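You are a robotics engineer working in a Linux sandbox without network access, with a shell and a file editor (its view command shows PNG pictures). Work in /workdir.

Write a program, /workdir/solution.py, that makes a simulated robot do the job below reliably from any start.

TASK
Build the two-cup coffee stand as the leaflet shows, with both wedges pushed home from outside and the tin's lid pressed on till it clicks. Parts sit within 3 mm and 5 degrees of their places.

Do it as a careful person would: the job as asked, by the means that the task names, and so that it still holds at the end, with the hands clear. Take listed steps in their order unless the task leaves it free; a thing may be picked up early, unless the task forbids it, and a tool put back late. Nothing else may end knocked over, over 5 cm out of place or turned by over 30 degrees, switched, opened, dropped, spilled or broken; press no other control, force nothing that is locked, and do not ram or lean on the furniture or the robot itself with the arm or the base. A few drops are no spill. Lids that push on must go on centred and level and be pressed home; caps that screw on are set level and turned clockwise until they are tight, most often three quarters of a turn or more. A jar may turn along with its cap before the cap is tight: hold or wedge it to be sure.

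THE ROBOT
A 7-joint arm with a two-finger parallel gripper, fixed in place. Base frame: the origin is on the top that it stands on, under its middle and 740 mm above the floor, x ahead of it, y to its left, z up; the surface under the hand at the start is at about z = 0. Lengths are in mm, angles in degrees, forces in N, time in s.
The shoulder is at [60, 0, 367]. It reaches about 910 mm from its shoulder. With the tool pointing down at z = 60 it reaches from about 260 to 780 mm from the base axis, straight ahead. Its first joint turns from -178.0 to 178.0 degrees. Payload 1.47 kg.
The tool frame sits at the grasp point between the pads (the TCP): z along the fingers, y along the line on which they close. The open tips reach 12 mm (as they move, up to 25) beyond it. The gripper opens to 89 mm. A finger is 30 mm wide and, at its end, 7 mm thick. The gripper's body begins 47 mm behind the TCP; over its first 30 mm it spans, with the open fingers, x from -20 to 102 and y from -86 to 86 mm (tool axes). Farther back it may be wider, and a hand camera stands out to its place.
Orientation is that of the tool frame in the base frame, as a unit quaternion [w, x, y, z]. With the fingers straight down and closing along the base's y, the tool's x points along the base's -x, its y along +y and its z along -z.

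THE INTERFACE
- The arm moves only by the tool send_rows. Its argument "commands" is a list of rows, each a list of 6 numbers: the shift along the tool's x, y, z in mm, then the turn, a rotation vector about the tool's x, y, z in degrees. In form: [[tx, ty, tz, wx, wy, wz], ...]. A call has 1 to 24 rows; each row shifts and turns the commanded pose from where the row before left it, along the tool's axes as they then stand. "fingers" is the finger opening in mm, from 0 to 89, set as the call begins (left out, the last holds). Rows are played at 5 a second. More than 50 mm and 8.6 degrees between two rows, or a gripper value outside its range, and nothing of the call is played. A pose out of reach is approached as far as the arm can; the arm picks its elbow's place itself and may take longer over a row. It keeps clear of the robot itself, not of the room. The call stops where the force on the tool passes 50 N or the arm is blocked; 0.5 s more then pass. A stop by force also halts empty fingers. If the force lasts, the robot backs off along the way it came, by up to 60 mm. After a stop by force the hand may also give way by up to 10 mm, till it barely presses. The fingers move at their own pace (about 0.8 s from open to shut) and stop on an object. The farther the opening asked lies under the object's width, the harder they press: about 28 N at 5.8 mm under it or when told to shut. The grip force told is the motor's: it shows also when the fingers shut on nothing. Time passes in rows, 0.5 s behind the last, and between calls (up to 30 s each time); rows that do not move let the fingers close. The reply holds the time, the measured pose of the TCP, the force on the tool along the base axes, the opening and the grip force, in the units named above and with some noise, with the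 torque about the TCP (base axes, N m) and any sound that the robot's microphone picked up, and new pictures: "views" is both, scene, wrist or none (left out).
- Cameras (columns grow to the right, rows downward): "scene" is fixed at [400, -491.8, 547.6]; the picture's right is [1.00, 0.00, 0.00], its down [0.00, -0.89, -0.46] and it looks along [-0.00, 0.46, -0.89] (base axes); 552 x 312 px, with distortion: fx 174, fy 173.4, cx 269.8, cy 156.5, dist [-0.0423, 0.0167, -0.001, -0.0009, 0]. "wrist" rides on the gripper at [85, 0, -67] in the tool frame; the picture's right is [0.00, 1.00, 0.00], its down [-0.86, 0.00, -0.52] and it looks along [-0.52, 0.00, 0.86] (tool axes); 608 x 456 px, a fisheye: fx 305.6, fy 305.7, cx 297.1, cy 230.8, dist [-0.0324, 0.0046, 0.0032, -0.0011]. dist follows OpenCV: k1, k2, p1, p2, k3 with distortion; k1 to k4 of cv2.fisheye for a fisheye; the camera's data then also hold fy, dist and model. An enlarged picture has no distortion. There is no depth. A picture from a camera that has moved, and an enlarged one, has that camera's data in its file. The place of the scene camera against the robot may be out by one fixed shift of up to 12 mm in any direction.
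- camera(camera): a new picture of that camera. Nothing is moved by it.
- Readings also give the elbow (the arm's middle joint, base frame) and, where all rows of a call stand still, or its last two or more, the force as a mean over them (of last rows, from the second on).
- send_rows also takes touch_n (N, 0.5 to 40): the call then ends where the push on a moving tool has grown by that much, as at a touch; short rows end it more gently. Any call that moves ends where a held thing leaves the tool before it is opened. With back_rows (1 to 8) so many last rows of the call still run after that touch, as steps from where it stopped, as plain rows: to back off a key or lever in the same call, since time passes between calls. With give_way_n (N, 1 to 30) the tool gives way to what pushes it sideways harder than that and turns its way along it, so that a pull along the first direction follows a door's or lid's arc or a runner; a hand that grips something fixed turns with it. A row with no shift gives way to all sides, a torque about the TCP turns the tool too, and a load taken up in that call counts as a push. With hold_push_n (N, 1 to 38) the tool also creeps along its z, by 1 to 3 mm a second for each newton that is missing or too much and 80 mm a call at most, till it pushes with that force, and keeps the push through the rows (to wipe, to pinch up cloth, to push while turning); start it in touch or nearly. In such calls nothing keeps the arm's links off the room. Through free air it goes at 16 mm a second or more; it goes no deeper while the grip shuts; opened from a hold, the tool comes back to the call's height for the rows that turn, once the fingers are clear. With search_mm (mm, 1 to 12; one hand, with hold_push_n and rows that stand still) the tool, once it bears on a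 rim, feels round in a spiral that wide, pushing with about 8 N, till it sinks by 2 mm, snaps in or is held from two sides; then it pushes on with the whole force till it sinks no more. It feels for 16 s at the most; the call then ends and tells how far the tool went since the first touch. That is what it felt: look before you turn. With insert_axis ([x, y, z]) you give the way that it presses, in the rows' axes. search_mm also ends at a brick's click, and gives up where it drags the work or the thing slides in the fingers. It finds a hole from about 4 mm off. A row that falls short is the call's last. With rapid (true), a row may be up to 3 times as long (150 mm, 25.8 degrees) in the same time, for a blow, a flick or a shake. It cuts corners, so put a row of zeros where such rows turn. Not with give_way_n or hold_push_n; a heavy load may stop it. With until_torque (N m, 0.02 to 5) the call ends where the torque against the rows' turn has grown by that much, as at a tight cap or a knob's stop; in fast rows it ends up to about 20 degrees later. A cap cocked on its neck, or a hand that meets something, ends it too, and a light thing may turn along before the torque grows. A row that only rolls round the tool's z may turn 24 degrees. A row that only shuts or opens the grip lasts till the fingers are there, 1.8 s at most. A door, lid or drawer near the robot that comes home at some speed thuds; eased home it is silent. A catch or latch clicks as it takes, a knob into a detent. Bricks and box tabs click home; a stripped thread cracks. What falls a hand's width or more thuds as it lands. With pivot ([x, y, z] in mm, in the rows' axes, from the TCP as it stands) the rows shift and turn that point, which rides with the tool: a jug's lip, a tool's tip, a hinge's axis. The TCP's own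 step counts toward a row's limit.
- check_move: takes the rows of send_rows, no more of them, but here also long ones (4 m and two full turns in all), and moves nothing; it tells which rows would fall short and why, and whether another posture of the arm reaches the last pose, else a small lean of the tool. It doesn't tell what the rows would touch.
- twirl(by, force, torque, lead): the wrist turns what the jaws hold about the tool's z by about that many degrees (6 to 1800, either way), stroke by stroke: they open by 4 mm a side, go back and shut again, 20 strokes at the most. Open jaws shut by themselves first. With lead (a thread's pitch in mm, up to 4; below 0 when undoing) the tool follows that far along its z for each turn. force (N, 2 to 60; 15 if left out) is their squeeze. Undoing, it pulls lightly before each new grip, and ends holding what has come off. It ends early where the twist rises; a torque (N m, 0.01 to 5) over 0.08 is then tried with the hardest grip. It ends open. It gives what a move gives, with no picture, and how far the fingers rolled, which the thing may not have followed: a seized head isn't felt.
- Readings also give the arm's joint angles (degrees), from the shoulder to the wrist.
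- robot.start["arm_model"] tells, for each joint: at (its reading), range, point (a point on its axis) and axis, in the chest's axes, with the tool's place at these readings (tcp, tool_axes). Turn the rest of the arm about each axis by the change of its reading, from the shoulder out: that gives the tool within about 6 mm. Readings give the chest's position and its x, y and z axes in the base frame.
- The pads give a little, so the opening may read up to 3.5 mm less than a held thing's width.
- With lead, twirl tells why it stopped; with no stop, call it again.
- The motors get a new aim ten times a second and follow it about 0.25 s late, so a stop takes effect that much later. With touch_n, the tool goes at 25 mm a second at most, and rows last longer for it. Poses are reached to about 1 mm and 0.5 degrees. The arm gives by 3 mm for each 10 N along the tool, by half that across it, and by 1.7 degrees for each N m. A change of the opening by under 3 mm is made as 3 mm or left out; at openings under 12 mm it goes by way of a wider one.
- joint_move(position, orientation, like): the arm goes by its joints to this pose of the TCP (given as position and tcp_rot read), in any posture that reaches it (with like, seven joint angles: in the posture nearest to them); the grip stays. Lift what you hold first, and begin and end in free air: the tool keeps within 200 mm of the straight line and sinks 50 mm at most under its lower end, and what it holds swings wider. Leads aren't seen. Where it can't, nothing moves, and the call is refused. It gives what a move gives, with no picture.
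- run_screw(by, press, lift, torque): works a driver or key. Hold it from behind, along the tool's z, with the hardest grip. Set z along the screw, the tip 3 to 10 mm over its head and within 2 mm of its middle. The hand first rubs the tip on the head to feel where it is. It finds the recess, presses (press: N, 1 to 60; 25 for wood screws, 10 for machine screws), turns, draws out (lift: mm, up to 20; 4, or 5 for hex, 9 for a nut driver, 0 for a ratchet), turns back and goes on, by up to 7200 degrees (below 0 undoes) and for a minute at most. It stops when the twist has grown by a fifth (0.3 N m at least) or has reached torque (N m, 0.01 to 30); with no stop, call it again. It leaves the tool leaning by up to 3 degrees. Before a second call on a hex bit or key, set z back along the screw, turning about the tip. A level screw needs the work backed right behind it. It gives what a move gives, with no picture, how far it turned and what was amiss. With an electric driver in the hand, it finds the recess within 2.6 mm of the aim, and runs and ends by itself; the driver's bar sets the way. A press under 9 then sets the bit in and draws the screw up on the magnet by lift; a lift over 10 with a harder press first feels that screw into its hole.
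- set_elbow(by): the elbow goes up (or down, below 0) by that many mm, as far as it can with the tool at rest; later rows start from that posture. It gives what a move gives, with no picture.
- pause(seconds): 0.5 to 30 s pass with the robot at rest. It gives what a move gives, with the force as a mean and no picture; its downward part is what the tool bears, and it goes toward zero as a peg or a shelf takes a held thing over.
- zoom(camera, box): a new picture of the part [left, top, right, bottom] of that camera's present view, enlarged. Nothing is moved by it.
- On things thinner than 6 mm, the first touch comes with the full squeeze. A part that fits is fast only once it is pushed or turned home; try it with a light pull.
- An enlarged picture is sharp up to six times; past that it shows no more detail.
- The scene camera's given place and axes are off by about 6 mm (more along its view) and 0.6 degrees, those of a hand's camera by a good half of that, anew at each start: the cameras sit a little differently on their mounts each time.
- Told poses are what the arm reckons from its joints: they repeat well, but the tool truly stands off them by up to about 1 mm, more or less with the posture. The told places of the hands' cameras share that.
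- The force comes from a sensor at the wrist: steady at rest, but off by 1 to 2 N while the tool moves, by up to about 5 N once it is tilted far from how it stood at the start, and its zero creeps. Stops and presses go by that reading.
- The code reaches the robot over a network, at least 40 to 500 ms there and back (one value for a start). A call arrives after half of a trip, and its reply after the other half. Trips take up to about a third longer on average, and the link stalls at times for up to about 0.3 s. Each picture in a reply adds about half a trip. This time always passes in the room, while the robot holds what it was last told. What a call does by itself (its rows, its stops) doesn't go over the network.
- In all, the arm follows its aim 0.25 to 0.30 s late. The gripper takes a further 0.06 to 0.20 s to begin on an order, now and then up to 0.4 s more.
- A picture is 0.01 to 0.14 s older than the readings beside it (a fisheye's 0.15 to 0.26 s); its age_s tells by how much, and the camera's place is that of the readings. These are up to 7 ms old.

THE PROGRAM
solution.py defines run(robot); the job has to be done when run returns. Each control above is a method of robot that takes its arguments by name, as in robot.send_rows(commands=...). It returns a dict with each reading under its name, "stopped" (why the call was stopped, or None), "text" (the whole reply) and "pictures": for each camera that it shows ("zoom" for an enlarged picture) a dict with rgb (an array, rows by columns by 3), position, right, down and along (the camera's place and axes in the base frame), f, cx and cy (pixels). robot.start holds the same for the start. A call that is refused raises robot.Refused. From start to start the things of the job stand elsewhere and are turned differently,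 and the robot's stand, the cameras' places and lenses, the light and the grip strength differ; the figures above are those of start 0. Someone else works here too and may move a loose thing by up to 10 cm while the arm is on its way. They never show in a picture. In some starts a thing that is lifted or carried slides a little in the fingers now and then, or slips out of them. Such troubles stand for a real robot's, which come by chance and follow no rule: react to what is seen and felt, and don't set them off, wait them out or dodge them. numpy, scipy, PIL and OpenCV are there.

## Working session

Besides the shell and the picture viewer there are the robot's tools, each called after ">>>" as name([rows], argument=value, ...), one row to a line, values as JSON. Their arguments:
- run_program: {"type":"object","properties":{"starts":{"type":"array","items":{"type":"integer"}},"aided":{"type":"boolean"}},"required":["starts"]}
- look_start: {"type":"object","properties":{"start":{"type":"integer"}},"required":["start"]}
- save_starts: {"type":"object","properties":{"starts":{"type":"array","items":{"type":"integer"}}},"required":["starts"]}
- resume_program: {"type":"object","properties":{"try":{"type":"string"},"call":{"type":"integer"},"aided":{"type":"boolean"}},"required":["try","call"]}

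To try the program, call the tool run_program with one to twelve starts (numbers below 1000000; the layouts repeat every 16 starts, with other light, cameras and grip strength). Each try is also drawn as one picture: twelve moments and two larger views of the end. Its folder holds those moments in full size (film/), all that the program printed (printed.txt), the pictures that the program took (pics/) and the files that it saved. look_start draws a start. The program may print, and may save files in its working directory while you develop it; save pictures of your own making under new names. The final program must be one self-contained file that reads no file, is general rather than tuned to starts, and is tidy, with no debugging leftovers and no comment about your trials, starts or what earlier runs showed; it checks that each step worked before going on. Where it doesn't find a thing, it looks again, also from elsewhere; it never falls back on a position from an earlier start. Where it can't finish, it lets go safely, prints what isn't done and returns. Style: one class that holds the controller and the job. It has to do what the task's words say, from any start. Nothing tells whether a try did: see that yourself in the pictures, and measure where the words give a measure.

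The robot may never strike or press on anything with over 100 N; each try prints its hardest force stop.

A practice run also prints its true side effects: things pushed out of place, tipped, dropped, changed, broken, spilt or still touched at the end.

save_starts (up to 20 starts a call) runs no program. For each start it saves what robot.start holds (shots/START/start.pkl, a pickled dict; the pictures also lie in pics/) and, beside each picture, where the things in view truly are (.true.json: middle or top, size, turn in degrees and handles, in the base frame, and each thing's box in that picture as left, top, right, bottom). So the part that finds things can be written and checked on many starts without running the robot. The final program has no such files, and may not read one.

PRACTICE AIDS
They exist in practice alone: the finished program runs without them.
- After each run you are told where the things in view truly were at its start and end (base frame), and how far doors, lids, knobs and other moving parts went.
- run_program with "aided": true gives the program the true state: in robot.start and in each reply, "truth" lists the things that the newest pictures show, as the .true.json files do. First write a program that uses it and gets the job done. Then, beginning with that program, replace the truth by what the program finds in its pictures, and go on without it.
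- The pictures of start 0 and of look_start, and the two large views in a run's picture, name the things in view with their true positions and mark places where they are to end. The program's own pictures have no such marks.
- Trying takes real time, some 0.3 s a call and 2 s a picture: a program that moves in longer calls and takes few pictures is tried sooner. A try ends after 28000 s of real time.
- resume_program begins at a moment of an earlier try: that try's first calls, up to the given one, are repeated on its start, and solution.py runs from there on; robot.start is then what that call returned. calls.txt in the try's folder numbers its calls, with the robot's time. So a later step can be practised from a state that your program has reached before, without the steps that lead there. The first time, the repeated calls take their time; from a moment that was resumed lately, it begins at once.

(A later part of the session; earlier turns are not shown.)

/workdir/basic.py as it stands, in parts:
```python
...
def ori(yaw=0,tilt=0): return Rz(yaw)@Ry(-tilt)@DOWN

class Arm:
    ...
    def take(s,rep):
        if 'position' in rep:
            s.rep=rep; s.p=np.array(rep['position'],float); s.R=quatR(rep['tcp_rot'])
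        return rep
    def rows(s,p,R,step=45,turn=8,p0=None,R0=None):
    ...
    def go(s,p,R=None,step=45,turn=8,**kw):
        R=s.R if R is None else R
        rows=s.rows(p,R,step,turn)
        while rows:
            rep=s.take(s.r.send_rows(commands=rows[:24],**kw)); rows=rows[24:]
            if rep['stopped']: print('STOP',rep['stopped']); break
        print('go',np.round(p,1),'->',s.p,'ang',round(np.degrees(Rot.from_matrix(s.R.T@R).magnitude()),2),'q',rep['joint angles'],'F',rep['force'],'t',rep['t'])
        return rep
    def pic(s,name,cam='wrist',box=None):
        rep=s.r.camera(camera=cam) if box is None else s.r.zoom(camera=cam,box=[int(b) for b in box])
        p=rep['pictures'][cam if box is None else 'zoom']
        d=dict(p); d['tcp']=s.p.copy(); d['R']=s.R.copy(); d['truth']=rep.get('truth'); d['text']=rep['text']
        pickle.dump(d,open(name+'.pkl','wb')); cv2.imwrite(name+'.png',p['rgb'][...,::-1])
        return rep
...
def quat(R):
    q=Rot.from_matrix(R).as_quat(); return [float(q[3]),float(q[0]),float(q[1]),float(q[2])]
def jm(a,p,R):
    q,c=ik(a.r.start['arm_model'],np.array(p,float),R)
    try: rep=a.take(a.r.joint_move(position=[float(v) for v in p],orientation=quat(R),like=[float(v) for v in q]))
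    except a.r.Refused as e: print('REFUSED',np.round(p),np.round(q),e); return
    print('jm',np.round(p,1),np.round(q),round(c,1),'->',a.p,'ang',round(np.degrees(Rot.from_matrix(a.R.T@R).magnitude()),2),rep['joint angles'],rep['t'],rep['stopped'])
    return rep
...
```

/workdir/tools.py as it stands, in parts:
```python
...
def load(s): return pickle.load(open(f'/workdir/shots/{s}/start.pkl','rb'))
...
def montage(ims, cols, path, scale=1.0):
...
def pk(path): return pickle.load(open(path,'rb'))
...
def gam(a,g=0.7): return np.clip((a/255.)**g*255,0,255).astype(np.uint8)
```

```bash
cd /workdir && cat m1.py m2.py m3.py m4.py | head -220; ls runs runs/008_start3 start0 start0/pics; python -c "
from tools import *
s=load(0); print({k:(v if k not in('pictures','text') else '...') for k,v in s.items()})"
```

```text
from eng import *
d='runs/006_start0/'
L=lambda n: pk(d+n+'.pkl')
def base(W,Ln,H,c,dx,dy,ds,dr,mx,ml,mw,ms,tx,ty,tr,sx,sy,sr):
    return [box(-W/2,W/2,-Ln/2,Ln/2,0,H,c)],[ring(dr,H,dx,dy+s*ds) for s in(-1,1)]+[rect(mx-ml/2,mx+ml/2,dy+s*ms-mw/2,dy+s*ms+mw/2,H) for s in(-1,1)]+[ring(tr,H,tx,ty),ring(sr,H,sx,sy,24)]
par=dict(W=132,Ln=324,H=25,c=8,dx=-17.5,dy=34,ds=44,dr=36,mx=21.5,ml=34.5,mw=19,ms=98.5,tx=-23.5,ty=-124,tr=28,sx=39.5,sy=-124,sr=6)
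it=dict(fn=base,par=par,free=['H'],T=pose(317.5,-246.5),dof=[0,1,5],pics=[L(f'b{i}_z{j}') for i in range(6) for j in range(3)])
cal=bundle([it],np.zeros(6),True,sigs=(4,4,3,3,2,2,1.5))
it['free']=list(par)
cal=bundle([it],cal,True)
cal=bundle([it],cal,True,picfree=5,sigs=(.5,.4,.3,.3,.3))
montage([draw(it['res'][k]) for k in (0,5,7,9,14,17)],3,'tmp/a.png')
from eng import *
cal=np.array([-2.05,-2.1,-7.6,-0.41,-0.19,-0.12])
L=lambda n,d='006': fixed(pk(f'runs/{d}_start0/'+n+'.pkl'),cal)
up=stitch([L('up2')]+[L(f'up2_z{i}') for i in (2,1,0)],[400,204,235],[1,0,0],[0,0,-1],80,220,0.2)
up=grid(gam(up),400,235,0.2,sy=-1,lab=1)
up1=grid(gam(stitch([L('upS','005')]+[L(f'upS_z{i}','005') for i in (0,3,2,1)],[400,121,235],[1,0,0],[0,0,-1],80,220,0.2)),400,235,0.2,sy=-1,lab=1)
rail=grid(gam(stitch([L(f'rack_z{i}','005') for i in (0,3,1,2)],[371,-40,70],[0,1,0],[0,0,-1],220,60,0.2)),-40,70,0.2,sy=-1,lab=1)
cr=grid(gam(stitch([L(f'rack_z{i}','005') for i in (0,5,4)],[442,-50,130],[0,1,0],[0,0,-1],160,110,0.2)),-50,130,0.2,sy=-1,lab=1)
out=np.zeros((1100,1900,3),np.uint8); out[:,:400]=up; out[:,400:800]=up1; out[:rail.shape[0],800:800+rail.shape[1]]=rail; out[320:320+cr.shape[0],800:800+cr.shape[1]]=cr
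save('tmp/a.png',out)
T=pose(226,75,14,-13)
tb=grid(gam(stitch([L('top2')]+[L(f'top2_z{i}') for i in range(3)],tf(T,[-70,-140,0]),T[:3,1],T[:3,0],280,140,0.2)),-140,-70,0.2,lab=1)
save('tmp/b.png',tb)
from eng import *
import os
cal=np.array([-2.05,-2.1,-7.6,-0.41,-0.19,-0.12])
def L(s): return [pk(f'runs/00{n[0]}_start0/'+n[1:]+'.pkl') for n in s.split()]
def base(W,Ln,H,c,dx,dy,ds,dr,mx,ml,mw,ms,tx,ty,tr,sx,sy,sr):
    return [box(-W/2,W/2,-Ln/2,Ln/2,0,H,c)],[ring(dr,H,dx,dy+s*ds) for s in(-1,1)]+[rect(mx-ml/2,mx+ml/2,dy+s*ms-mw/2,dy+s*ms+mw/2,H) for s in(-1,1)]+[ring(tr,H,tx,ty),ring(sr,H,sx,sy,24)]
def board(W,Ln,H,c,hx,hs,hr,mx,ml,mw,ms,sx,sw,sl):
    return [box(-W/2,W/2,-Ln/2,Ln/2,0,H,c)],[ring(hr,H,hx,s*hs) for s in(-1,1)]+[rect(mx-ml/2,mx+ml/2,s*ms-mw/2,s*ms+mw/2,H) for s in(-1,1)]+[rect(sx-sw/2,sx+sw/2,-sl/2,sl/2,H)]
def dish(r,ri,h,rb): return [lathe((rb,0),(r,h))],[ring(ri,h)]
def tin(r,ri,h,rb): return [lathe((rb,0),(r,h))],[ring(ri,h)]
def cup(r,ri,h,rb): return [lathe((rb,0),(r,h))],[ring(ri,h)]
def collar(r,ri,h,hf,rb): return [lathe((r,hf),(r,h)),lathe((rb,0),(rb,hf))],[ring(ri,h)]
def lid(r,z0,z1,k0,k1,zk,k2,zt): return [lathe((r,z0),(r,z1)),lathe((k0,z1),(k1,zk),(k2,zt),n=24)],[]
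def wedge(l,w,h,b,h0,h1,x1,x2,bt,h2): return [box(-l,0,-w,w,0,h),np.vstack([prism([(0,0),(0,h0),(x1,0),(x1,h1)],b),prism([(x2,0),(x2,h2)],bt)])],[]
I=[]
def add(fn,par,T,pics,dof=[0,1],free=None,**k): I.append(dict(fn=fn,par=par,free=[],full=list(par) if free is None else free,T=T,dof=dof,pics=L(pics),**k))
add(base,dict(W=135,Ln=330,H=25,c=8,dx=-18,dy=35,ds=45,dr=36.5,mx=22,ml=35.2,mw=19.2,ms=100,tx=-24,ty=-126,tr=28.2,sx=40,sy=-126,sr=5.8),pose(315,-250),' '.join(f'6b{i}_z{j}' for i in range(6) for j in range(3))+' 5baseS_z0 5baseS_z1 5baseS_z2',dof=[0,1,2,5])
add(board,dict(W=115,Ln=260,H=14,c=7,hx=-15,hs=45,hr=26.7,mx=15.5,ml=29.2,mw=19.2,ms=100,sx=39,sw=7,sl=41),pose(226,75,0,-13),'6top1_z0 6top1_z1 6top1_z2 6top2_z0 6top2_z1 6top2_z2 5top_z0 5top_z1 5top_z2',dof=[0,1,2,5])
add(dish,dict(r=35,ri=32,h=15,rb=35),pose(319,-499),'5dish_z0 6dish1_z0 6tin2_z3 6sock3_z0',dof=[0,1,2])
add(tin,dict(r=27,ri=24,h=62,rb=27),pose(189,-415),'5tin_z0 6tin1_z0 6tin2_z0',dof=[0,1,2])
add(cup,dict(r=28,ri=25,h=58,rb=27),pose(99.4,-438.5),'5cup_z0 6tin1_z1 6tin2_z1',dof=[0,1,2])
add(collar,dict(r=30,ri=22.5,h=21,hf=12,rb=26),pose(174,-677),'5collar_z0 6col1_z0 6dish1_z3 5sockS',dof=[0,1,2])
add(lid,dict(r=27,z0=8,z1=12,k0=8,k1=9.5,zk=25,k2=3,zt=28),pose(133,-265),'5lid_z0 6wedge1_z1 6wedge2_z1')
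add(wedge,dict(l=14,w=7,h=24,b=5.3,h0=13,h1=10,x1=31,x2=38,bt=3,h2=7),pose(205.5,-265,0,97),'5wedge_z0 5wedgeS_z0 6wedge1_z0 6wedge2_z0',dof=[0,1,2,5])
bundle(I,cal,False,sigs=(3,3,2,2,1.5,1.5,1),verbose=False)
for it in I: it['free']=it['full']
cal=bundle(I,cal,False,sigs=(1.5,1.5,1,1,.7,.7,.5,.4,.3,.3))
from eng import *
import os
cal=np.array([-2.05,-3.5,-9.9,-0.41,-0.19,-0.12])
def L(s): return [pk(f'runs/00{n[0]}_start0/'+n[1:]+'.pkl') for n in s.split()]
def base(W,Ln,H,c,dx,dy,ds,dr,mx,ml,mw,ms,tx,ty,tr,sx,sy,sr):
    return [box(-W/2,W/2,-Ln/2,Ln/2,0,H,c)],[ring(dr,H,dx,dy+s*ds) for s in(-1,1)]+[rect(mx-ml/2,mx+ml/2,dy+s*ms-mw/2,dy+s*ms+mw/2,H) for s in(-1,1)]+[ring(tr,H,tx,ty),ring(sr,H,sx,sy,24)]
def board(W,Ln,H,c,hx,hs,hr,mx,ml,mw,ms,sx,sw,sl):
    return [box(-W/2,W/2,-Ln/2,Ln/2,0,H,c)],[ring(hr,H,hx,s*hs) for s in(-1,1)]+[rect(mx-ml/2,mx+ml/2,s*ms-mw/2,s*ms+mw/2,H) for s in(-1,1)]+[rect(sx-sw/2,sx+sw/2,-sl/2,sl/2,H)]
def dish(r,ri,h,rb): return [lathe((rb,0),(r,h))],[ring(ri,h)]
def tin(r,ri,h,rb): return [lathe((rb,0),(r,h))],[ring(ri,h)]
def cup(r,ri,h,rb): return [lathe((rb,0),(r,h))],[ring(ri,h)]
def collar(r,ri,h,hf,rb): return [lathe((r,hf),(r,h)),lathe((rb,0),(rb,hf))],[ring(ri,h)]
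def lid(r,z0,z1,k0,k1,zk,k2,zt): return [lathe((r,z0),(r,z1)),lathe((k0,z1),(k1,zk),(k2,zt),n=24)],[]
def wedge(l,w,h,b,h0,h1,x1,x2,bt,h2): return [box(-l,0,-w,w,0,h),np.vstack([prism([(0,0),(0,h0),(x1,0),(x1,h1)],b),prism([(x2,0),(x2,h2)],bt)])],[]
I=[]
def add(fn,par,T,pics,dof=[0,1],free=None,**k): I.append(dict(fn=fn,par=par,free=[],full=list(par) if free is None else free,T=T,dof=dof,pics=L(pics),**k))
add(base,dict(W=135,Ln=330,H=25,c=8,dx=-18,dy=35,ds=45,dr=36.5,mx=22,ml=35.2,mw=19.2,ms=100,tx=-24,ty=-126,tr=28.2,sx=40,sy=-126,sr=5.8),pose(315,-250,2.8),' '.join(f'6b{i}_z{j}' for i in range(6) for j in range(3))+' 5baseS_z0 5baseS_z1 5baseS_z2',dof=[0,1,2,5])
add(board,dict(W=115,Ln=260,H=14,c=7,hx=-15,hs=45,hr=26.7,mx=15.5,ml=29.2,mw=19.2,ms=100,sx=39,sw=7,sl=41),pose(226,75,0,-13),'6top1_z0 6top1_z1 6top1_z2 6top2_z0 6top2_z1 6top2_z2 5top_z0 5top_z1 5top_z2',dof=[0,1,5])
add(dish,dict(r=35,ri=32,h=15,rb=35),pose(319,-499),'5dish_z0 6dish1_z0 6tin2_z3 6sock3_z0')
add(tin,dict(r=27,ri=24,h=62,rb=27),pose(189,-415),'5tin_z0 6tin1_z0 6tin2_z0')
add(cup,dict(r=28,ri=25,h=58,rb=27),pose(99.4,-438.5),'5cup_z0 6tin1_z1 6tin2_z1')
add(collar,dict(r=30,ri=22.5,h=21,hf=12,rb=26),pose(174,-677),'5collar_z0 6col1_z0 6dish1_z3 5sockS')
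add(lid,dict(r=28,z0=6,z1=10,k0=8,k1=10,zk=26,k2=3,zt=28),pose(133,-265),'5lid_z0 6wedge1_z1 6wedge2_z1')
add(wedge,dict(l=16,w=7,h=24,b=5.3,h0=13,h1=10,x1=29,x2=36,bt=3,h2=7),pose(205.4,-262.9,0,97),'5wedge_z0 5wedgeS_z0 6wedge1_z0 6wedge2_z0',dof=[0,1,5])

def upright(hw,t,sh,t0,t1,tt,tc,s0,s1,sd,w,za,zb,zc,zd,h0,h1,hz0,hz1):
    return [prism([(-hw,0),(-hw,za),(w,zb),(hw,zb),(hw,0)],t),box(w,hw,-t,t,zb,zc),prism([(w,zc),(-hw,zd),(-hw,sh),(s0,sh),(s0,zc)],t),box(s0,s1,-t,t,zc,sd),box(s1,hw,-t,t,zc,sh),np.vstack([box(t0,t1,-t,t,sh,tt-tc),rect(t0+2.5,t1-2.5,-t+2.5,t-2.5,tt)])],[np.array([[h0,s*t,hz0],[h1,s*t,hz0],[h1,s*t,hz1],[h0,s*t,hz1]])[::-s] for s in(-1,1)]
UP=dict(hw=29,t=9,sh=160,t0=-23,t1=5,tt=201,tc=4,s0=12,s1=21,sd=131,w=-17,za=22,zb=50,zc=104,zd=134,h0=-14.7,h1=-3.3,hz0=172,hz1=187)
add(upright,dict(UP),pose(440,130,25),'5upS_z1 5upS_z2 5upS_z3 6up1_z0 6up1_z1 6up1_z2 6up3_z0 5rackT_z5',dof=[0,1,2,3,4,5],free=[k for k in UP if k!='hw'])
add(upright,dict(UP),pose(440,195,25),'6up2_z0 6up2_z1 6up2_z2 6up3_z3',dof=[0,1,2,3,4,5],free=[k for k in UP if k!='hw'])
def rail(t,l,h,n0,n1,nh): return [box(-t,t,-l,l,nh,h),box(-t,t,-n0,n0,0,nh),box(-t,t,n1,l,0,nh),box(-t,t,-l,-n1,0,nh)],[]
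add(rail,dict(t=4,l=126,h=48,n0=90.5,n1=109.5,nh=20),pose(375,95,12),'5rack_z1 5rack_z2 5rackT_z1 5rackT_z2 6up3_z6 6up3_z7 6up1_z3 6up1_z5',dof=[0,1,5],zmin=12)
def crest(t,w,h0,h): return [prism([(-w,0),(w,0)]+[(w*np.cos(a),h0+(h-h0)*np.sin(a)) for a in np.linspace(0,np.pi,15)],t)[:,[1,0,2]]],[]
add(crest,dict(t=3,w=45,h0=8,h=48),pose(445,55,24),'5rack_z4 5rackT_z3 6up3_z5 6up1_z4',dof=[0,1,2,5])
def scoop(r,zc,R,x0,R1,x1,R2,x2): return [lathe((r,0),(r,zc-R),n=24),lathe((R,x0),(R1,x1),(R2,x2),n=32)[:,[2,1,0]]+[0,0,zc]],[]
add(scoop,dict(r=5,zc=98,R=17,x0=-5,R1=15,x1=6,R2=8,x2=12),pose(445,-17,5),'5rack_z5 5rackT_z4 5upS_z4 6up3_z4 6up1_z3',dof=[0,1,3,4,5],zmin=22)
def sock(R,h,R1,ri,x0,x1,hr,hz,dz): return [lathe((R,0),(R,h*.6),(R1,h)),np.vstack([ring(r,x,hz+dz*(x-x0)/40,0,16) for r,x in((hr-2,x0),(hr,x0-3),(hr,x1+3),(hr-2,x1))])[:,[2,1,0]]],[ring(ri,h)]
add(sock,dict(R=27,h=5,R1=24,ri=19,x0=-40,x1=-80,hr=6,hz=9,dz=0),pose(460,-628,110),'6sock1_z1 6sock3_z1 5sockS_z0 5sock_z0',dof=[0,1,2,5])
bundle(I,cal,False,sigs=(3,3,2,2,1.5,1.5,1),verbose=False)
for it in I: it['free']=[k for k in it['full'] if not(k in('H','h') and it['fn'].__name__ in('board','dish','tin','collar'))]
cal=bundle(I,cal,True,sigs=(2,1.5,1.5,1,1,.7,.7,.5,.4,.3,.3))
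cal=bundle(I,cal,True,sigs=(.5,.4,.3,.3),picfree=5,verbose=False)
cal=bundle(I,cal,False,sigs=(),picfree=5) if 0 else cal
print(cal)
for it in I: print(it['fn'].__name__,it['T'][:3,3],Rot.from_matrix(it['T'][:3,:3]).as_euler('ZYX',degrees=True),{k:round(float(v),1) for k,v in it['par'].items()})
montage([draw(I[a]['res'][b]) for a,b in((6,1),(5,1),(7,2),(8,0),(11,0),(12,2),(12,0),(13,0),(13,2),(4,1),(2,1),(10,0))],4,'tmp/a.png',0.75)
runs:
002_start1
003_start0
004_start0
005_start0
006_start0
007_start0
008_start3

runs/008_start3:
calls.txt
film
film.png
hx30.pkl
hx30.png
hy30.pkl
hy30.png
hy89.pkl
hy89.png
hzx30.pkl
hzx30.png
hzy30.pkl
hzy30.png
hzy89.pkl
hzy89.png
pics
printed.txt
solution.py

start0:
pics

start0/pics:
000_scene.json
000_scene.png
000_wrist.json
000_wrist.png
{'stopped': None, 'text': '...', 't': 0.0, 'position': [170.8, -328.7, 352.8], 'tcp_rot': [0.0, 0.0, 1.0, 0.0], 'force': [0.0, 0.0, 0.0], 'moment': [0.0, 0.0, 0.0], 'gripper_width': 88.7, 'finger_force': 0.1, 'joint angles': [-76.1, -25.0, 4.1, 136.7, 1.9, 68.2, 107.0], 'elbow': [45.0, 75.0, 654.8], 'chest position': [-0.1, -0.1, 367.0], 'chest axes': [[1.0, -0.0002, 0.0], [0.0002, 1.0, 0.0], [0.0, 0.0, 1.0]], 'pictures': '...', 'arm_model': {'at': [-76.11, -25.01, 4.12, 136.71, 1.86, 68.23, 106.96], 'range': [[-175.0, 175.0], [-116.0, 118.0], [-175.0, 175.0], [-3.0, 181.0], [-175.0, 175.0], [-95.0, 178.0], [-175.0, 175.0]], 'point': [[60.0, 0.0, 0.0], [60.0, 0.0, 0.0], [30.3, 120.2, 265.6], [45.3, 75.1, 287.7], [148.8, -256.0, 232.7], [148.8, -256.0, 232.7], [170.9, -328.7, 135.7]], 'axis': [[0.0, 0.0, 1.0], [0.9707, 0.2401, 0.0], [-0.1015, 0.4103, 0.9063], [0.9526, 0.3027, -0.0304], [0.2706, -0.8885, -0.3706], [0.9566, 0.2914, -0.0002], [-0.0001, -0.0004, -1.0]], 'slides': [False, False, False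, False, False, False, False], 'tcp': [170.9, -328.8, -14.1], 'tool_axes': [[-1.0, 0.0003, 0.0001], [0.0003, 1.0, -0.0004], [-0.0001, -0.0004, -1.0]]}}
```

```bash
cd /workdir && python -c "
from tools import *
ims=[pk(f'runs/008_start3/{n}.pkl')['rgb'] for n in ['hzy89','hzy30','hzx30']]
montage([gam(i) for i in ims],3,'tmp/hand.png')
"
```

```text
(no output)
```

View /workdir/tmp/hand.png

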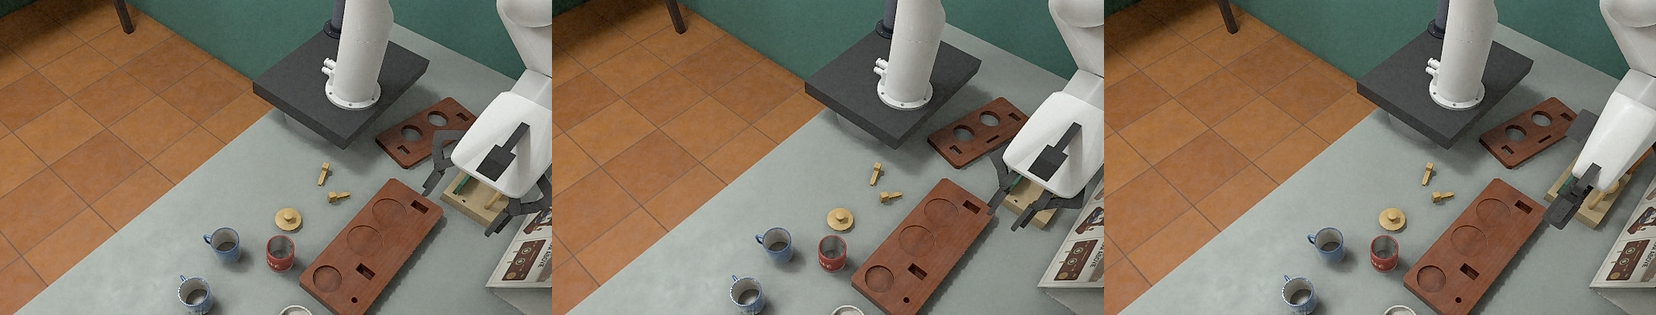

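View /workdir/start0/pics/000_scene.png

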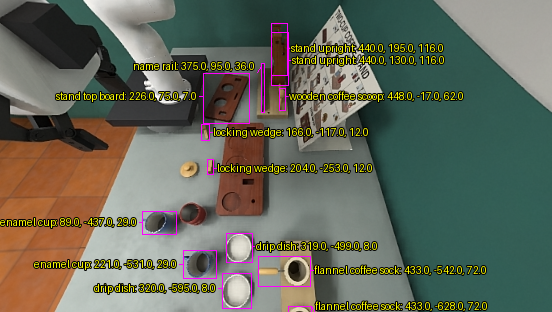

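```bash
cd /workdir && python -c "
from tools import *
montage([load(s)['pictures']['wrist']['rgb'] for s in range(12)],4,'tmp/a.png',0.75)
for s in range(16):
    st=load(s); print(s,st['position'],np.round(st['pictures']['scene']['position']),st['pictures']['scene']['rgb'].shape,round(st['pictures']['scene']['f']),round(st['pictures']['wrist']['f']))
"; cat runs/008_start3/calls.txt | head -5; cat runs/008_start3/solution.py | tail -40 | head -16
```

```text
0 [170.8, -328.7, 352.8] [ 400. -492.  548.] (312, 552, 3) 174 306
1 [296.1, -202.6, 314.9] [ 395. -496.  547.] (312, 552, 3) 174 306
2 [304.2, -396.6, 296.2] [ 396. -643.  548.] (312, 552, 3) 188 306
3 [323.5, -164.1, 302.1] [ 394. -643.  708.] (312, 552, 3) 244 306
4 [387.0, -254.1, 356.7] [  51. -642.  708.] (312, 552, 3) 227 306
5 [280.1, -393.4, 297.9] [224. 488. 551.] (312, 552, 3) 208 306
6 [211.2, -399.6, 317.8] [ 393. -644.  708.] (312, 552, 3) 219 306
7 [452.0, -100.1, 284.5] [ 225. -642.  548.] (312, 552, 3) 174 306
8 [462.6, -11.2, 275.8] [  54. -494.  707.] (312, 552, 3) 198 306
9 [407.8, -313.2, 276.1] [  59. -497.  708.] (312, 552, 3) 216 306
10 [441.1, -140.6, 325.8] [ 229. -499.  708.] (312, 552, 3) 174 306
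11 [439.5, -161.4, 327.3] [  55. -495.  707.] (312, 552, 3) 193 306
12 [197.3, -452.6, 308.9] [ 396. -643.  708.] (312, 552, 3) 268 306
13 [190.5, -310.8, 305.6] [ 394. -643.  708.] (312, 552, 3) 251 306
14 [444.4, -130.0, 318.7] [ 224. -497.  706.] (312, 552, 3) 194 306
15 [143.4, -330.5, 357.6] [ 224. -644.  707.] (312, 552, 3) 218 306
1 2.3 s joint_move
2 3.2 s send_rows
3 3.4 s camera
4 3.5 s zoom
5 5.0 s send_rows
    return rep
def shots(a,name,targets):
    a.take(a.r.pause(seconds=0.5))
    rep=a.pic(name); w=rep['pictures']['wrist']
    for i,(TT,h) in enumerate(targets):
        TT=np.array(TT,float)
        u,v=fish(w,TT)[0]; hp=h/np.linalg.norm(TT-w['position'])*305
        try: a.pic(f'{name}_z{i}',box=[max(0,u-hp),max(0,v-hp),min(607,u+hp),min(455,v+hp)])
        except Exception as e: print(e)
def view2(a,name,T,dist,yaw,elev,off,targets,hi=330):
    T=np.array(T,float)
    d=Rz(yaw)@np.array([np.cos(np.radians(elev)),0,-np.sin(np.radians(elev))])
    R=ori(yaw,90-elev-31.1+off); p=T-d*dist-R@CAM
    if a.p[2]<hi-5: a.go([a.p[0],a.p[1],hi])
    if jm(a,[p[0],p[1],max(hi,p[2])],R) is None: return
    if p[2]<hi: a.go(p,R)
```

View /workdir/tmp/a.png

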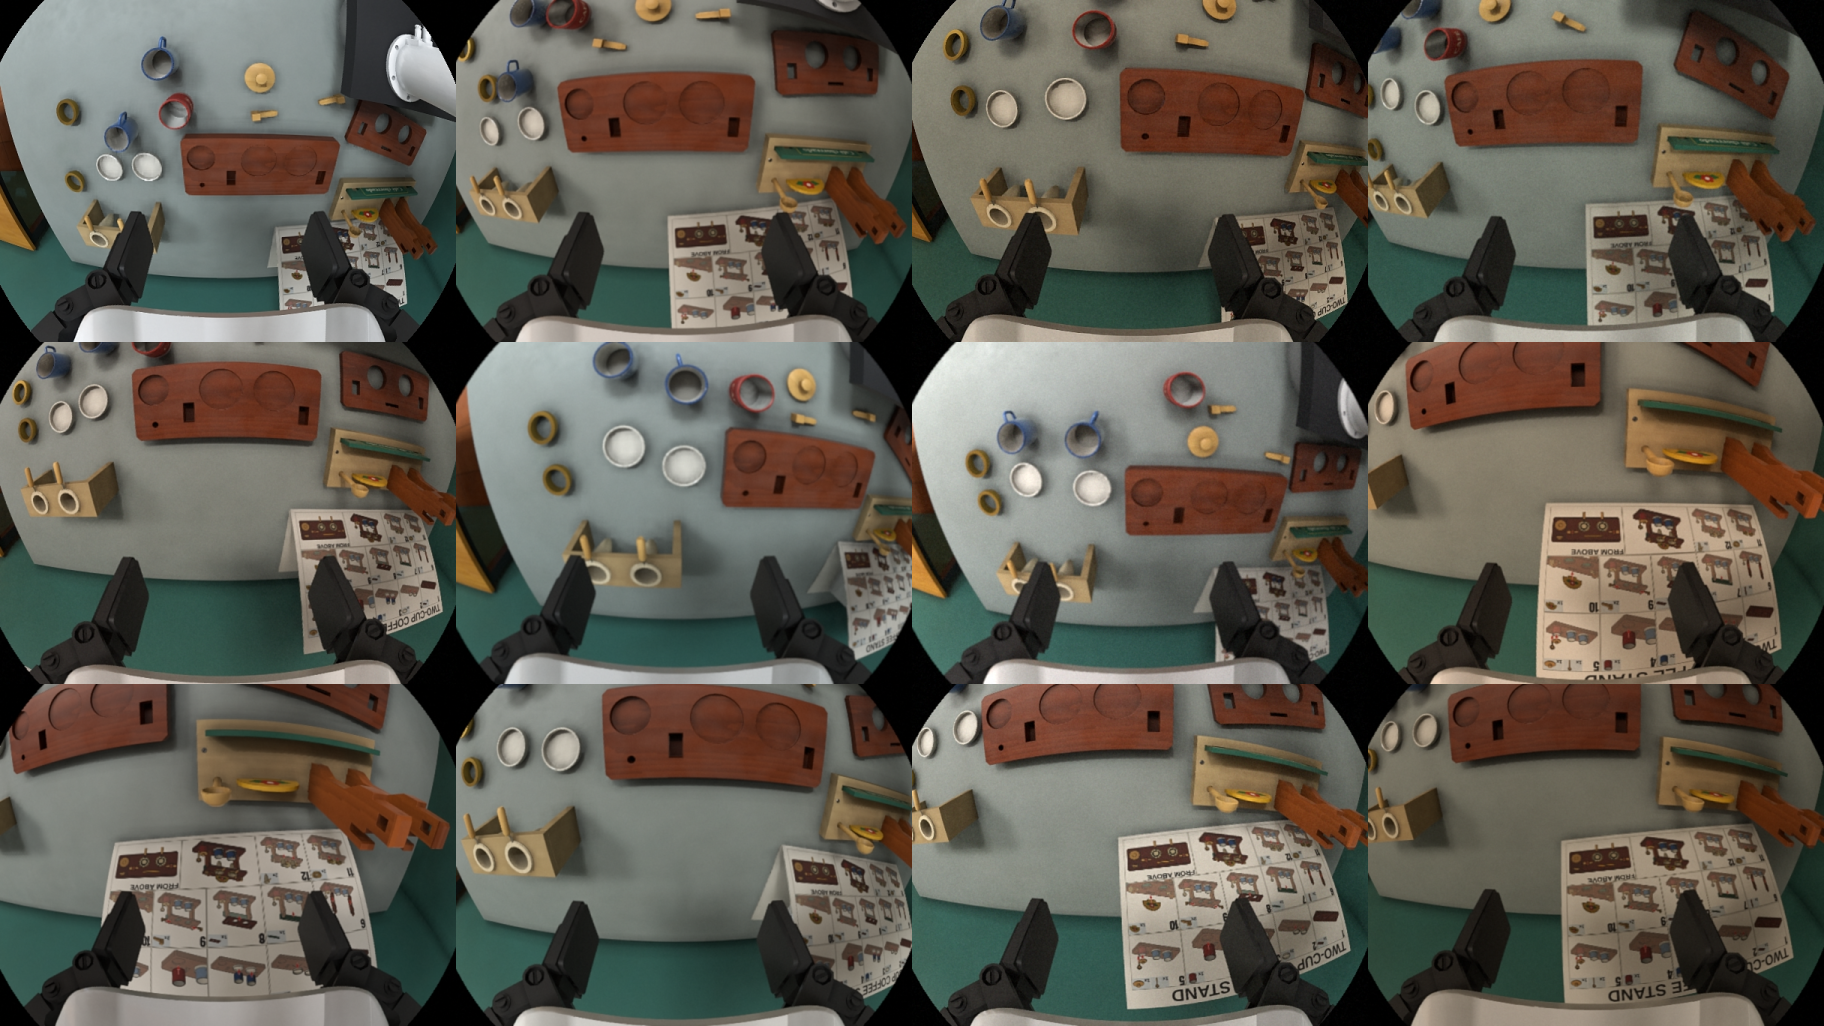

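```bash
cd /workdir && python - <<'E'
from tools import *
import glob
for s in range(16):
    st=load(s); T={}
    for f in glob.glob(f'shots/{s}/pics/*.true.json'):
        for t in json.load(open(f))['things']:
            c=t.get('middle') or t.get('centre') or t.get('center')
            T[(t['name'],tuple(c))]=t
    if s==0: print(list(T.values())[0])
    print(s,st['chest position'],st['arm_model']['point'][0],len(T))
E
python -c "
from tools import *
ims=[pk(f'runs/008_start3/{n}.pkl') for n in ['hy89','hy30','hx30']]
montage([gam(cv2.resize(i['rgb'][20:200,200:420],None,fx=2.8,fy=2.8,interpolation=cv2.INTER_CUBIC)) for i in ims],3,'tmp/hand.png')
"
```

```text
{'name': 'drip dish', 'centre': [319.0, -499.0, 8.0], 'size': [70.0, 70.0, 15.0], 'yaw': -92.0, 'tilt': 0, 'foot_top_z': [0.0, 15.0], 'box': [226, 233, 252, 262]}
0 [-0.1, -0.1, 367.0] [60.0, 0.0, 0.0] 16
1 [0.0, 0.1, 367.3] [60.0, 0.0, 0.0] 16
2 [0.0, 0.1, 367.0] [60.0, 0.0, 0.0] 16
3 [-0.2, 0.2, 366.9] [60.0, 0.0, 0.0] 16
4 [-0.1, -0.0, 367.1] [60.0, 0.0, 0.0] 16
5 [0.0, 0.1, 367.0] [60.0, 0.0, 0.0] 16
6 [0.0, 0.0, 367.0] [60.0, 0.0, 0.0] 16
7 [-0.1, -0.1, 366.7] [60.0, 0.0, 0.0] 16
8 [-0.0, -0.1, 366.9] [60.0, 0.0, 0.0] 16
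9 [-0.1, -0.1, 367.2] [60.0, 0.0, 0.0] 16
10 [-0.0, -0.0, 367.0] [60.0, 0.0, 0.0] 16
11 [0.0, -0.0, 366.9] [60.0, 0.0, 0.0] 16
12 [0.0, -0.1, 367.1] [60.0, 0.0, 0.0] 16
13 [0.0, 0.1, 367.0] [60.0, 0.0, 0.0] 16
14 [-0.0, -0.0, 367.1] [60.0, 0.0, 0.0] 16
15 [0.1, 0.1, 367.0] [60.0, 0.0, 0.0] 16
```

View /workdir/tmp/hand.png

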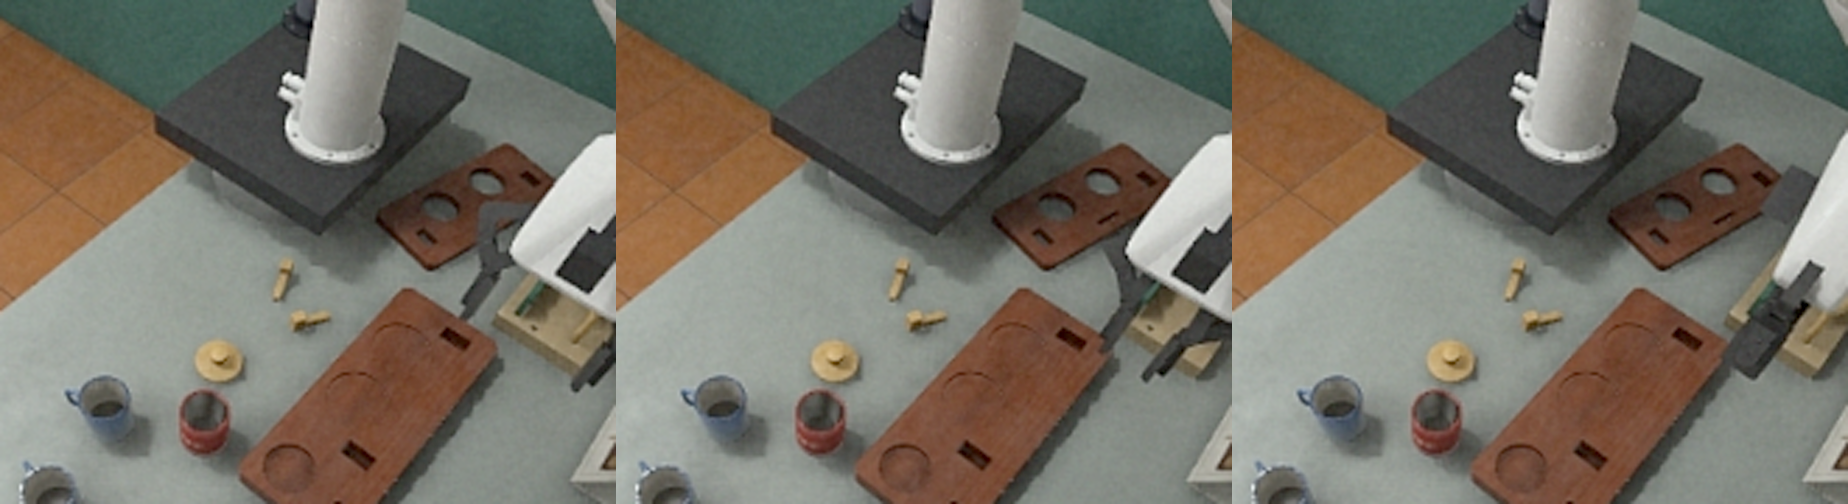

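```bash
cd /workdir && cat > ikk.py <<'E'
import numpy as np
from scipy.spatial.transform import Rotation as Rot
def rod(a,deg):
    t=np.radians(deg); K=np.array([[0,-a[2],a[1]],[a[2],0,-a[0]],[-a[1],a[0],0]])
    return np.eye(3)+np.sin(t)*K+(1-np.cos(t))*K@K
class Kin:
    def __init__(s,m):
        s.ax=np.array(m['axis'],float); s.ax/=np.linalg.norm(s.ax,axis=1,keepdims=True)
        s.pt=np.array(m['point'],float)+[0,0,367]; s.at=np.array(m['at']); s.rg=np.array(m['range'])
        s.T=np.eye(4); s.T[:3,:3]=Rot.from_matrix(np.array(m['tool_axes']).T).as_matrix(); s.T[:3,3]=np.array(m['tcp'])+[0,0,367]
    def fk(s,q):
        R=np.eye(3);t=np.zeros(3);P=[];A=[]
        for a,p,d in zip(s.ax,s.pt,q-s.at):
            P.append(R@p+t);A.append(R@a);r=rod(a,d);t=R@(p-r@p)+t;R=R@r
        T=np.eye(4);T[:3,:3]=R@s.T[:3,:3];T[:3,3]=R@s.T[:3,3]+t
        return T,np.array(P),np.array(A)
    def ik(s,T,q,pull=1.0,n=40):
        q=np.array(q,float); q0=q.copy()
        for i in range(n):
            F,P,A=s.fk(q)
            e=np.r_[T[:3,3]-F[:3,3],200*Rot.from_matrix(T[:3,:3]@F[:3,:3].T).as_rotvec()]
            J=np.radians(np.vstack([np.cross(A,F[:3,3]-P).T,200*A.T]))
            goal=np.clip(q,s.rg[:,0]+[20,25,20,20,20,20,25],s.rg[:,1]-[20,25,20,15,20,20,25])
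            w=np.where(goal!=q,0.02,0); w2=np.array([0,0,1,0,0,0,0])*0.001*pull
            dq=np.linalg.solve(J.T@J+np.diag(w+w2+0.003),J.T@e+w*(goal-q)-w2*q)
            q=np.clip(q+dq*min(1,20/np.abs(dq).max()),s.rg[:,0]+1,s.rg[:,1]-1)
            if np.abs(dq).max()<0.1: break
        return q,np.linalg.norm(e),np.minimum(q-s.rg[:,0],s.rg[:,1]-q)
E
python - <<'E'
from tools import *
from ikk import *
from basic import ori
np.set_printoptions(precision=0,suppress=True,linewidth=200)
K=Kin(load(0)['arm_model'])
for p,yaw in (((185,85,10),180),((185,85,10),0),((180,-13,40),180),((160,-100,30),90),((160,-100,30),-90),((78,-167,30),90),((78,-167,30),-90)):
    T=np.eye(4);T[:3,:3]=ori(yaw);T[:3,3]=p; az=np.degrees(np.arctan2(p[1],p[0]-60))
    print(p,yaw)
    for psi in (0,60,120,170,-60,-120,-170):
        j7=(180+az-yaw+psi*0+180)%360-180
        best=None
        for j7 in (-120,0,120):
            q,e,m=K.ik(T,[az-psi*.3,0,psi*.3,150,psi,40,j7])
            if best is None or e-m.min()<best[1]-best[2].min(): best=q,e,m
        q,e,m=best; out=f'  {psi} {q} e{e:.1f} m{m.min():.0f} |'
        for dz in (60,120,180,240,300):
            T2=T.copy();T2[2,3]+=dz; q,e,m=K.ik(T2,q); out+=f' {e:.0f}/{m.min():.0f}'
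        print(out,q)
E
```

```text
(185, 85, 10) 180
  0 [-33.  81.  55. 171.  56. -76. -40.] e0.0 m10 | 0/5 0/5 0/10 0/18 0/17 [-67.  57. 142. 154. 148. -78. -83.]
  60 [  55.   27.   -7.  160.  155.    7. -107.] e0.0 m20 | 0/17 0/17 0/18 0/18 0/18 [  94.  -45.  -32.  152.  157.  -70. -102.]
  120 [  55.   27.   -7.  160.  155.    7. -107.] e0.0 m20 | 0/17 0/17 0/18 0/18 0/18 [  94.  -45.  -32.  152.  157.  -70. -102.]
  170 [  55.   27.   -7.  160.  155.    7. -107.] e0.0 m20 | 0/17 0/17 0/18 0/18 0/18 [  94.  -45.  -32.  152.  157.  -70. -102.]
  -60 [  -6.   27.   17.  163. -140.   12.  151.] e0.0 m18 | 0/14 0/5 0/10 0/18 0/16 [ 134.   57. -141.  154. -148.  -79.  150.]
  -120 [  -6.   27.   17.  163. -140.   12.  151.] e0.0 m18 | 0/14 0/5 0/10 0/18 0/16 [ 134.   57. -141.  154. -148.  -79.  150.]
  -170 [  -6.   27.   17.  163. -140.   12.  151.] e0.0 m18 | 0/14 0/5 0/10 0/18 0/16 [ 134.   57. -141.  154. -148.  -79.  150.]
(185, 85, 10) 0
  0 [101.  81. -55. 171. -56. -76. -71.] e0.0 m10 | 0/5 0/5 0/10 0/18 0/17 [ 135.   57. -142.  154. -148.  -78.  -29.]
  60 [ 55.  27.  -7. 160. 155.   7.  73.] e0.0 m20 | 0/17 0/17 0/18 0/18 0/18 [ 94. -45. -32. 152. 157. -70.  78.]
  120 [ 55.  27.  -7. 160. 155.   7.  73.] e0.0 m20 | 0/17 0/17 0/18 0/18 0/18 [ 94. -45. -32. 152. 157. -70.  78.]
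  170 [ 55.  27.  -7. 160. 155.   7.  73.] e0.0 m20 | 0/17 0/17 0/18 0/18 0/18 [ 94. -45. -32. 152. 157. -70.  78.]
  -60 [  14.   27.    7.  160. -155.    7.   -5.] e0.0 m20 | 0/17 0/17 0/18 0/18 0/18 [ -25.  -45.   32.  152. -157.  -70.  -10.]
  -120 [  14.   27.    7.  160. -155.    7.   -5.] e0.0 m20 | 0/17 0/17 0/18 0/18 0/18 [ -25.  -45.   32.  152. -157.  -70.  -10.]
  -170 [  14.   27.    7.  160. -155.    7.   -5.] e0.0 m20 | 0/17 0/17 0/18 0/18 0/18 [ -25.  -45.   32.  152. -157.  -70.  -10.]
(180, -13, 40) 180
  0 [ -6.   9.  -1. 180.  -0. -22.  -6.] e140.5 m1 | 215/1 120/1 51/1 0/6 0/17 [ -6. -82.  -0. 164.  -0.  98.  -6.]
  60 [  16.   16.   -7.  168.  155.    4. -145.] e0.0 m13 | 0/11 0/11 0/15 0/19 0/16 [  55.  -53.  -26.  152.  159.  -79. -137.]
  120 [  16.   16.   -7.  168.  155.    4. -145.] e0.0 m13 | 0/11 0/11 0/15 0/19 0/16 [  55.  -53.  -26.  152.  159.  -79. -137.]
  170 [  16.   16.   -7.  168.  155.    4. -145.] e0.0 m13 | 0/11 0/11 0/15 0/19 0/16 [  55.  -53.  -26.  152.  159.  -79. -137.]
  -60 [ -29.   16.    7.  168. -156.    4.  133.] e0.0 m13 | 0/11 0/11 0/15 0/19 0/16 [ -68.  -53.   26.  152. -159.  -79.  124.]
  -120 [ -29.   16.    7.  168. -156.    4.  133.] e0.0 m13 | 0/11 0/11 0/15 0/19 0/16 [ -68.  -53.   26.  152. -159.  -79.  124.]
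  -170 [ -29.   16.    7.  168. -156.    4.  133.] e0.0 m13 | 0/11 0/11 0/15 0/19 0/16 [ -68.  -53.   26.  152. -159.  -79.  124.]
(160, -100, 30) 90
  0 [-24.  20.  -6. 164. 153.   4. -93.] e0.0 m17 | 0/14 0/15 0/18 0/18 0/18 [ 18. -49. -30. 151. 157. -76. -87.]
  60 [-26.  20.  -5. 163. 155.   4. -96.] e0.0 m18 | 0/14 0/15 0/18 0/18 0/18 [ 18. -49. -30. 151. 157. -76. -87.]
  120 [-26.  20.  -5. 163. 155.   4. -96.] e0.0 m18 | 0/14 0/15 0/18 0/18 0/18 [ 18. -49. -30. 151. 157. -76. -87.]
  170 [-26.  20.  -5. 163. 155.   4. -96.] e0.0 m18 | 0/14 0/15 0/18 0/18 0/18 [ 18. -49. -30. 151. 157. -76. -87.]
  -60 [ -94.   21.   23.  168. -134.   11.  151.] e0.0 m13 | 298/1 164/1 28/1 0/7 0/17 [-40. -77.  -3. 164.  -3.  93.  49.]
  -120 [ -94.   21.   23.  168. -134.   11.  151.] e0.0 m13 | 298/1 164/1 28/1 0/7 0/17 [-40. -77.  -3. 164.  -3.  93.  49.]
  -170 [ -94.   21.   23.  168. -134.   11.  151.] e0.0 m13 | 298/1 164/1 28/1 0/7 0/17 [-40. -77.  -3. 164.  -3.  93.  49.]
(160, -100, 30) -90
  0 [ -66.   20.    6.  164. -153.    4.    2.] e0.0 m17 | 0/14 0/15 0/18 0/18 0/18 [-108.  -49.   30.  151. -157.  -76.   -3.]
  60 [-26.  20.  -5. 163. 155.   4.  84.] e0.0 m18 | 0/14 0/15 0/18 0/18 0/18 [ 18. -49. -30. 151. 157. -76.  93.]
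  120 [-26.  20.  -5. 163. 155.   4.  84.] e0.0 m18 | 0/14 0/15 0/18 0/18 0/18 [ 18. -49. -30. 151. 157. -76.  93.]
  170 [-26.  20.  -5. 163. 155.   4.  85.] e0.0 m18 | 0/14 0/15 0/18 0/18 0/18 [ 18. -49. -30. 151. 157. -76.  93.]
  -60 [ -64.   20.    5.  163. -155.    4.    6.] e0.0 m18 | 0/14 0/15 0/18 0/18 0/18 [-108.  -49.   30.  151. -157.  -76.   -3.]
  -120 [ -64.   20.    5.  163. -155.    4.    6.] e0.0 m18 | 0/14 0/15 0/18 0/18 0/18 [-108.  -49.   30.  151. -157.  -76.   -3.]
  -170 [ -64.   20.    5.  163. -155.    4.    6.] e0.0 m18 | 0/14 0/15 0/18 0/18 0/18 [-108.  -49.   30.  151. -157.  -76.   -3.]
(78, -167, 30) 90
  0 [-142.   57.   61.  172.   66.  -54.  -60.] e0.0 m9 | 0/8 0/10 0/10 0/9 0/4 [-166.   68.  138.  151.  142.  -91.  -95.]
  60 [ -67.   21.   -2.  160.  146.    2. -125.] e0.0 m21 | 0/17 0/10 0/10 0/9 0/4 [-166.   68.  138.  151.  142.  -91.  -95.]
  120 [ -70.   22.   -1.  159.  151.    1. -132.] e0.1 m22 | 0/17 0/10 0/10 0/9 0/4 [-166.   68.  138.  151.  142.  -91.  -95.]
  170 [ -65.   21.   -3.  160.  144.    2. -122.] e0.0 m21 | 0/17 0/10 0/10 0/9 0/4 [-166.   68.  138.  151.  142.  -91.  -95.]
  -60 [-102.   21.    3.  160. -144.    2.  135.] e0.0 m21 | 0/20 0/10 0/15 0/18 0/16 [  19.   52. -141.  148. -149.  -79.  129.]
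  -120 [-101.   21.    2.  160. -146.    2.  137.] e0.0 m21 | 0/20 0/10 0/15 0/18 0/16 [  19.   52. -141.  148. -149.  -79.  129.]
  -170 [-100.   21.    2.  160. -148.    1.  140.] e0.0 m21 | 0/20 0/10 0/15 0/18 0/16 [  19.   52. -141.  148. -149.  -79.  129.]
(78, -167, 30) -90
  0 [-103.   21.    3.  160. -144.    2.  -46.] e0.0 m21 | 0/17 0/17 0/18 0/18 0/18 [-145.  -43.   34.  146. -157.  -72.  -36.]
  60 [-64.  21.  -3. 161. 143.   2.  59.] e0.0 m20 | 0/17 0/17 0/18 0/18 0/18 [-23. -43. -34. 146. 157. -72.  48.]
  120 [-65.  21.  -3. 160. 144.   2.  59.] e0.0 m21 | 0/17 0/17 0/18 0/18 0/18 [-23. -43. -34. 146. 157. -72.  48.]
  170 [-65.  21.  -3. 160. 145.   2.  57.] e0.0 m21 | 0/17 0/17 0/18 0/18 0/18 [-23. -43. -34. 146. 157. -72.  48.]
  -60 [-104.   21.    4.  161. -143.    2.  -47.] e0.0 m20 | 0/17 0/17 0/18 0/18 0/18 [-145.  -43.   34.  146. -157.  -72.  -36.]
  -120 [-104.   21.    4.  161. -143.    2.  -47.] e0.0 m20 | 0/17 0/17 0/18 0/18 0/18 [-145.  -43.   34.  146. -157.  -72.  -36.]
  -170 [-104.   21.    4.  161. -143.    2.  -47.] e0.0 m20 | 0/17 0/17 0/18 0/18 0/18 [-145.  -43.   34.  146. -157.  -72.  -36.]
```

```bash
cd /workdir && cat basic.py ikk.py > solution.py && cat >> solution.py <<'E'
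def jq(a,K,p,R,seed):
    T=np.eye(4);T[:3,:3]=R;T[:3,3]=p
    q,e,m=K.ik(T,seed)
    try: rep=a.take(a.r.joint_move(position=[float(v) for v in p],orientation=quat(R),like=[float(v) for v in q]))
    except a.r.Refused as e: print('REFUSED',np.round(p),np.round(q),e); return
    print('jq',np.round(p,1),np.round(q),'->',a.p,rep['joint angles'],rep['t'],rep['stopped'])
    return rep
def run(robot):
    a=Arm(robot); K=Kin(robot.start['arm_model'])
    sc=robot.start['pictures']['scene']; C=np.array(sc['position']); al=np.array(sc['along']); dn=np.array(sc['down']); rt=np.array(sc['right'])
    p=C+al*300+dn*40
    for nm,R in (('f',np.c_[-al,np.cross(dn,-al),dn]),('s',np.c_[np.cross(al,dn),al,dn])):
        R=Rot.from_matrix(R).as_matrix()
        if jm(a,p,R) is None: continue
        for w in (89,20):
            a.take(robot.send_rows(commands=[[0]*6]*6,fingers=w))
            a.pic(f'{nm}{w}','scene',[180,40,360,220])
    jm(a,[330,0,330],ori(180))
    for p,yaw,seeds in (((195,85,60),180,[[94,-45,-32,152,157,-70,-102]]),((180,-13,80),180,[[55,-53,-26,152,159,-79,-137]]),((175,-140,60),90,[[18,-49,-30,151,157,-76,-87]]),((110,-190,60),-90,[[-145,-43,34,146,-157,-72,-36]])):
        print('--',p)
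        for seed in seeds:
            r=jq(a,K,[p[0],p[1],330],ori(yaw),seed)
            if r is None:
                print('via')
                az=np.arctan2(p[1],p[0]-60); g=[60+260*np.cos(az),260*np.sin(az),340]
                jm(a,g,ori(yaw)); r=jq(a,K,g,ori(yaw),seed)
                if r is None: continue
            print(robot.check_move(commands=a.rows(p,ori(yaw)))['text'][:300])
            a.go([p[0],p[1],180],ori(yaw)); a.go(p,ori(yaw)); a.pic('low%d'%p[0],'scene',[100,0,360,200]); a.go([p[0],p[1],330],ori(yaw))
            jm(a,[300,-215,340],ori(180))
E
```

```text
(no output)
```

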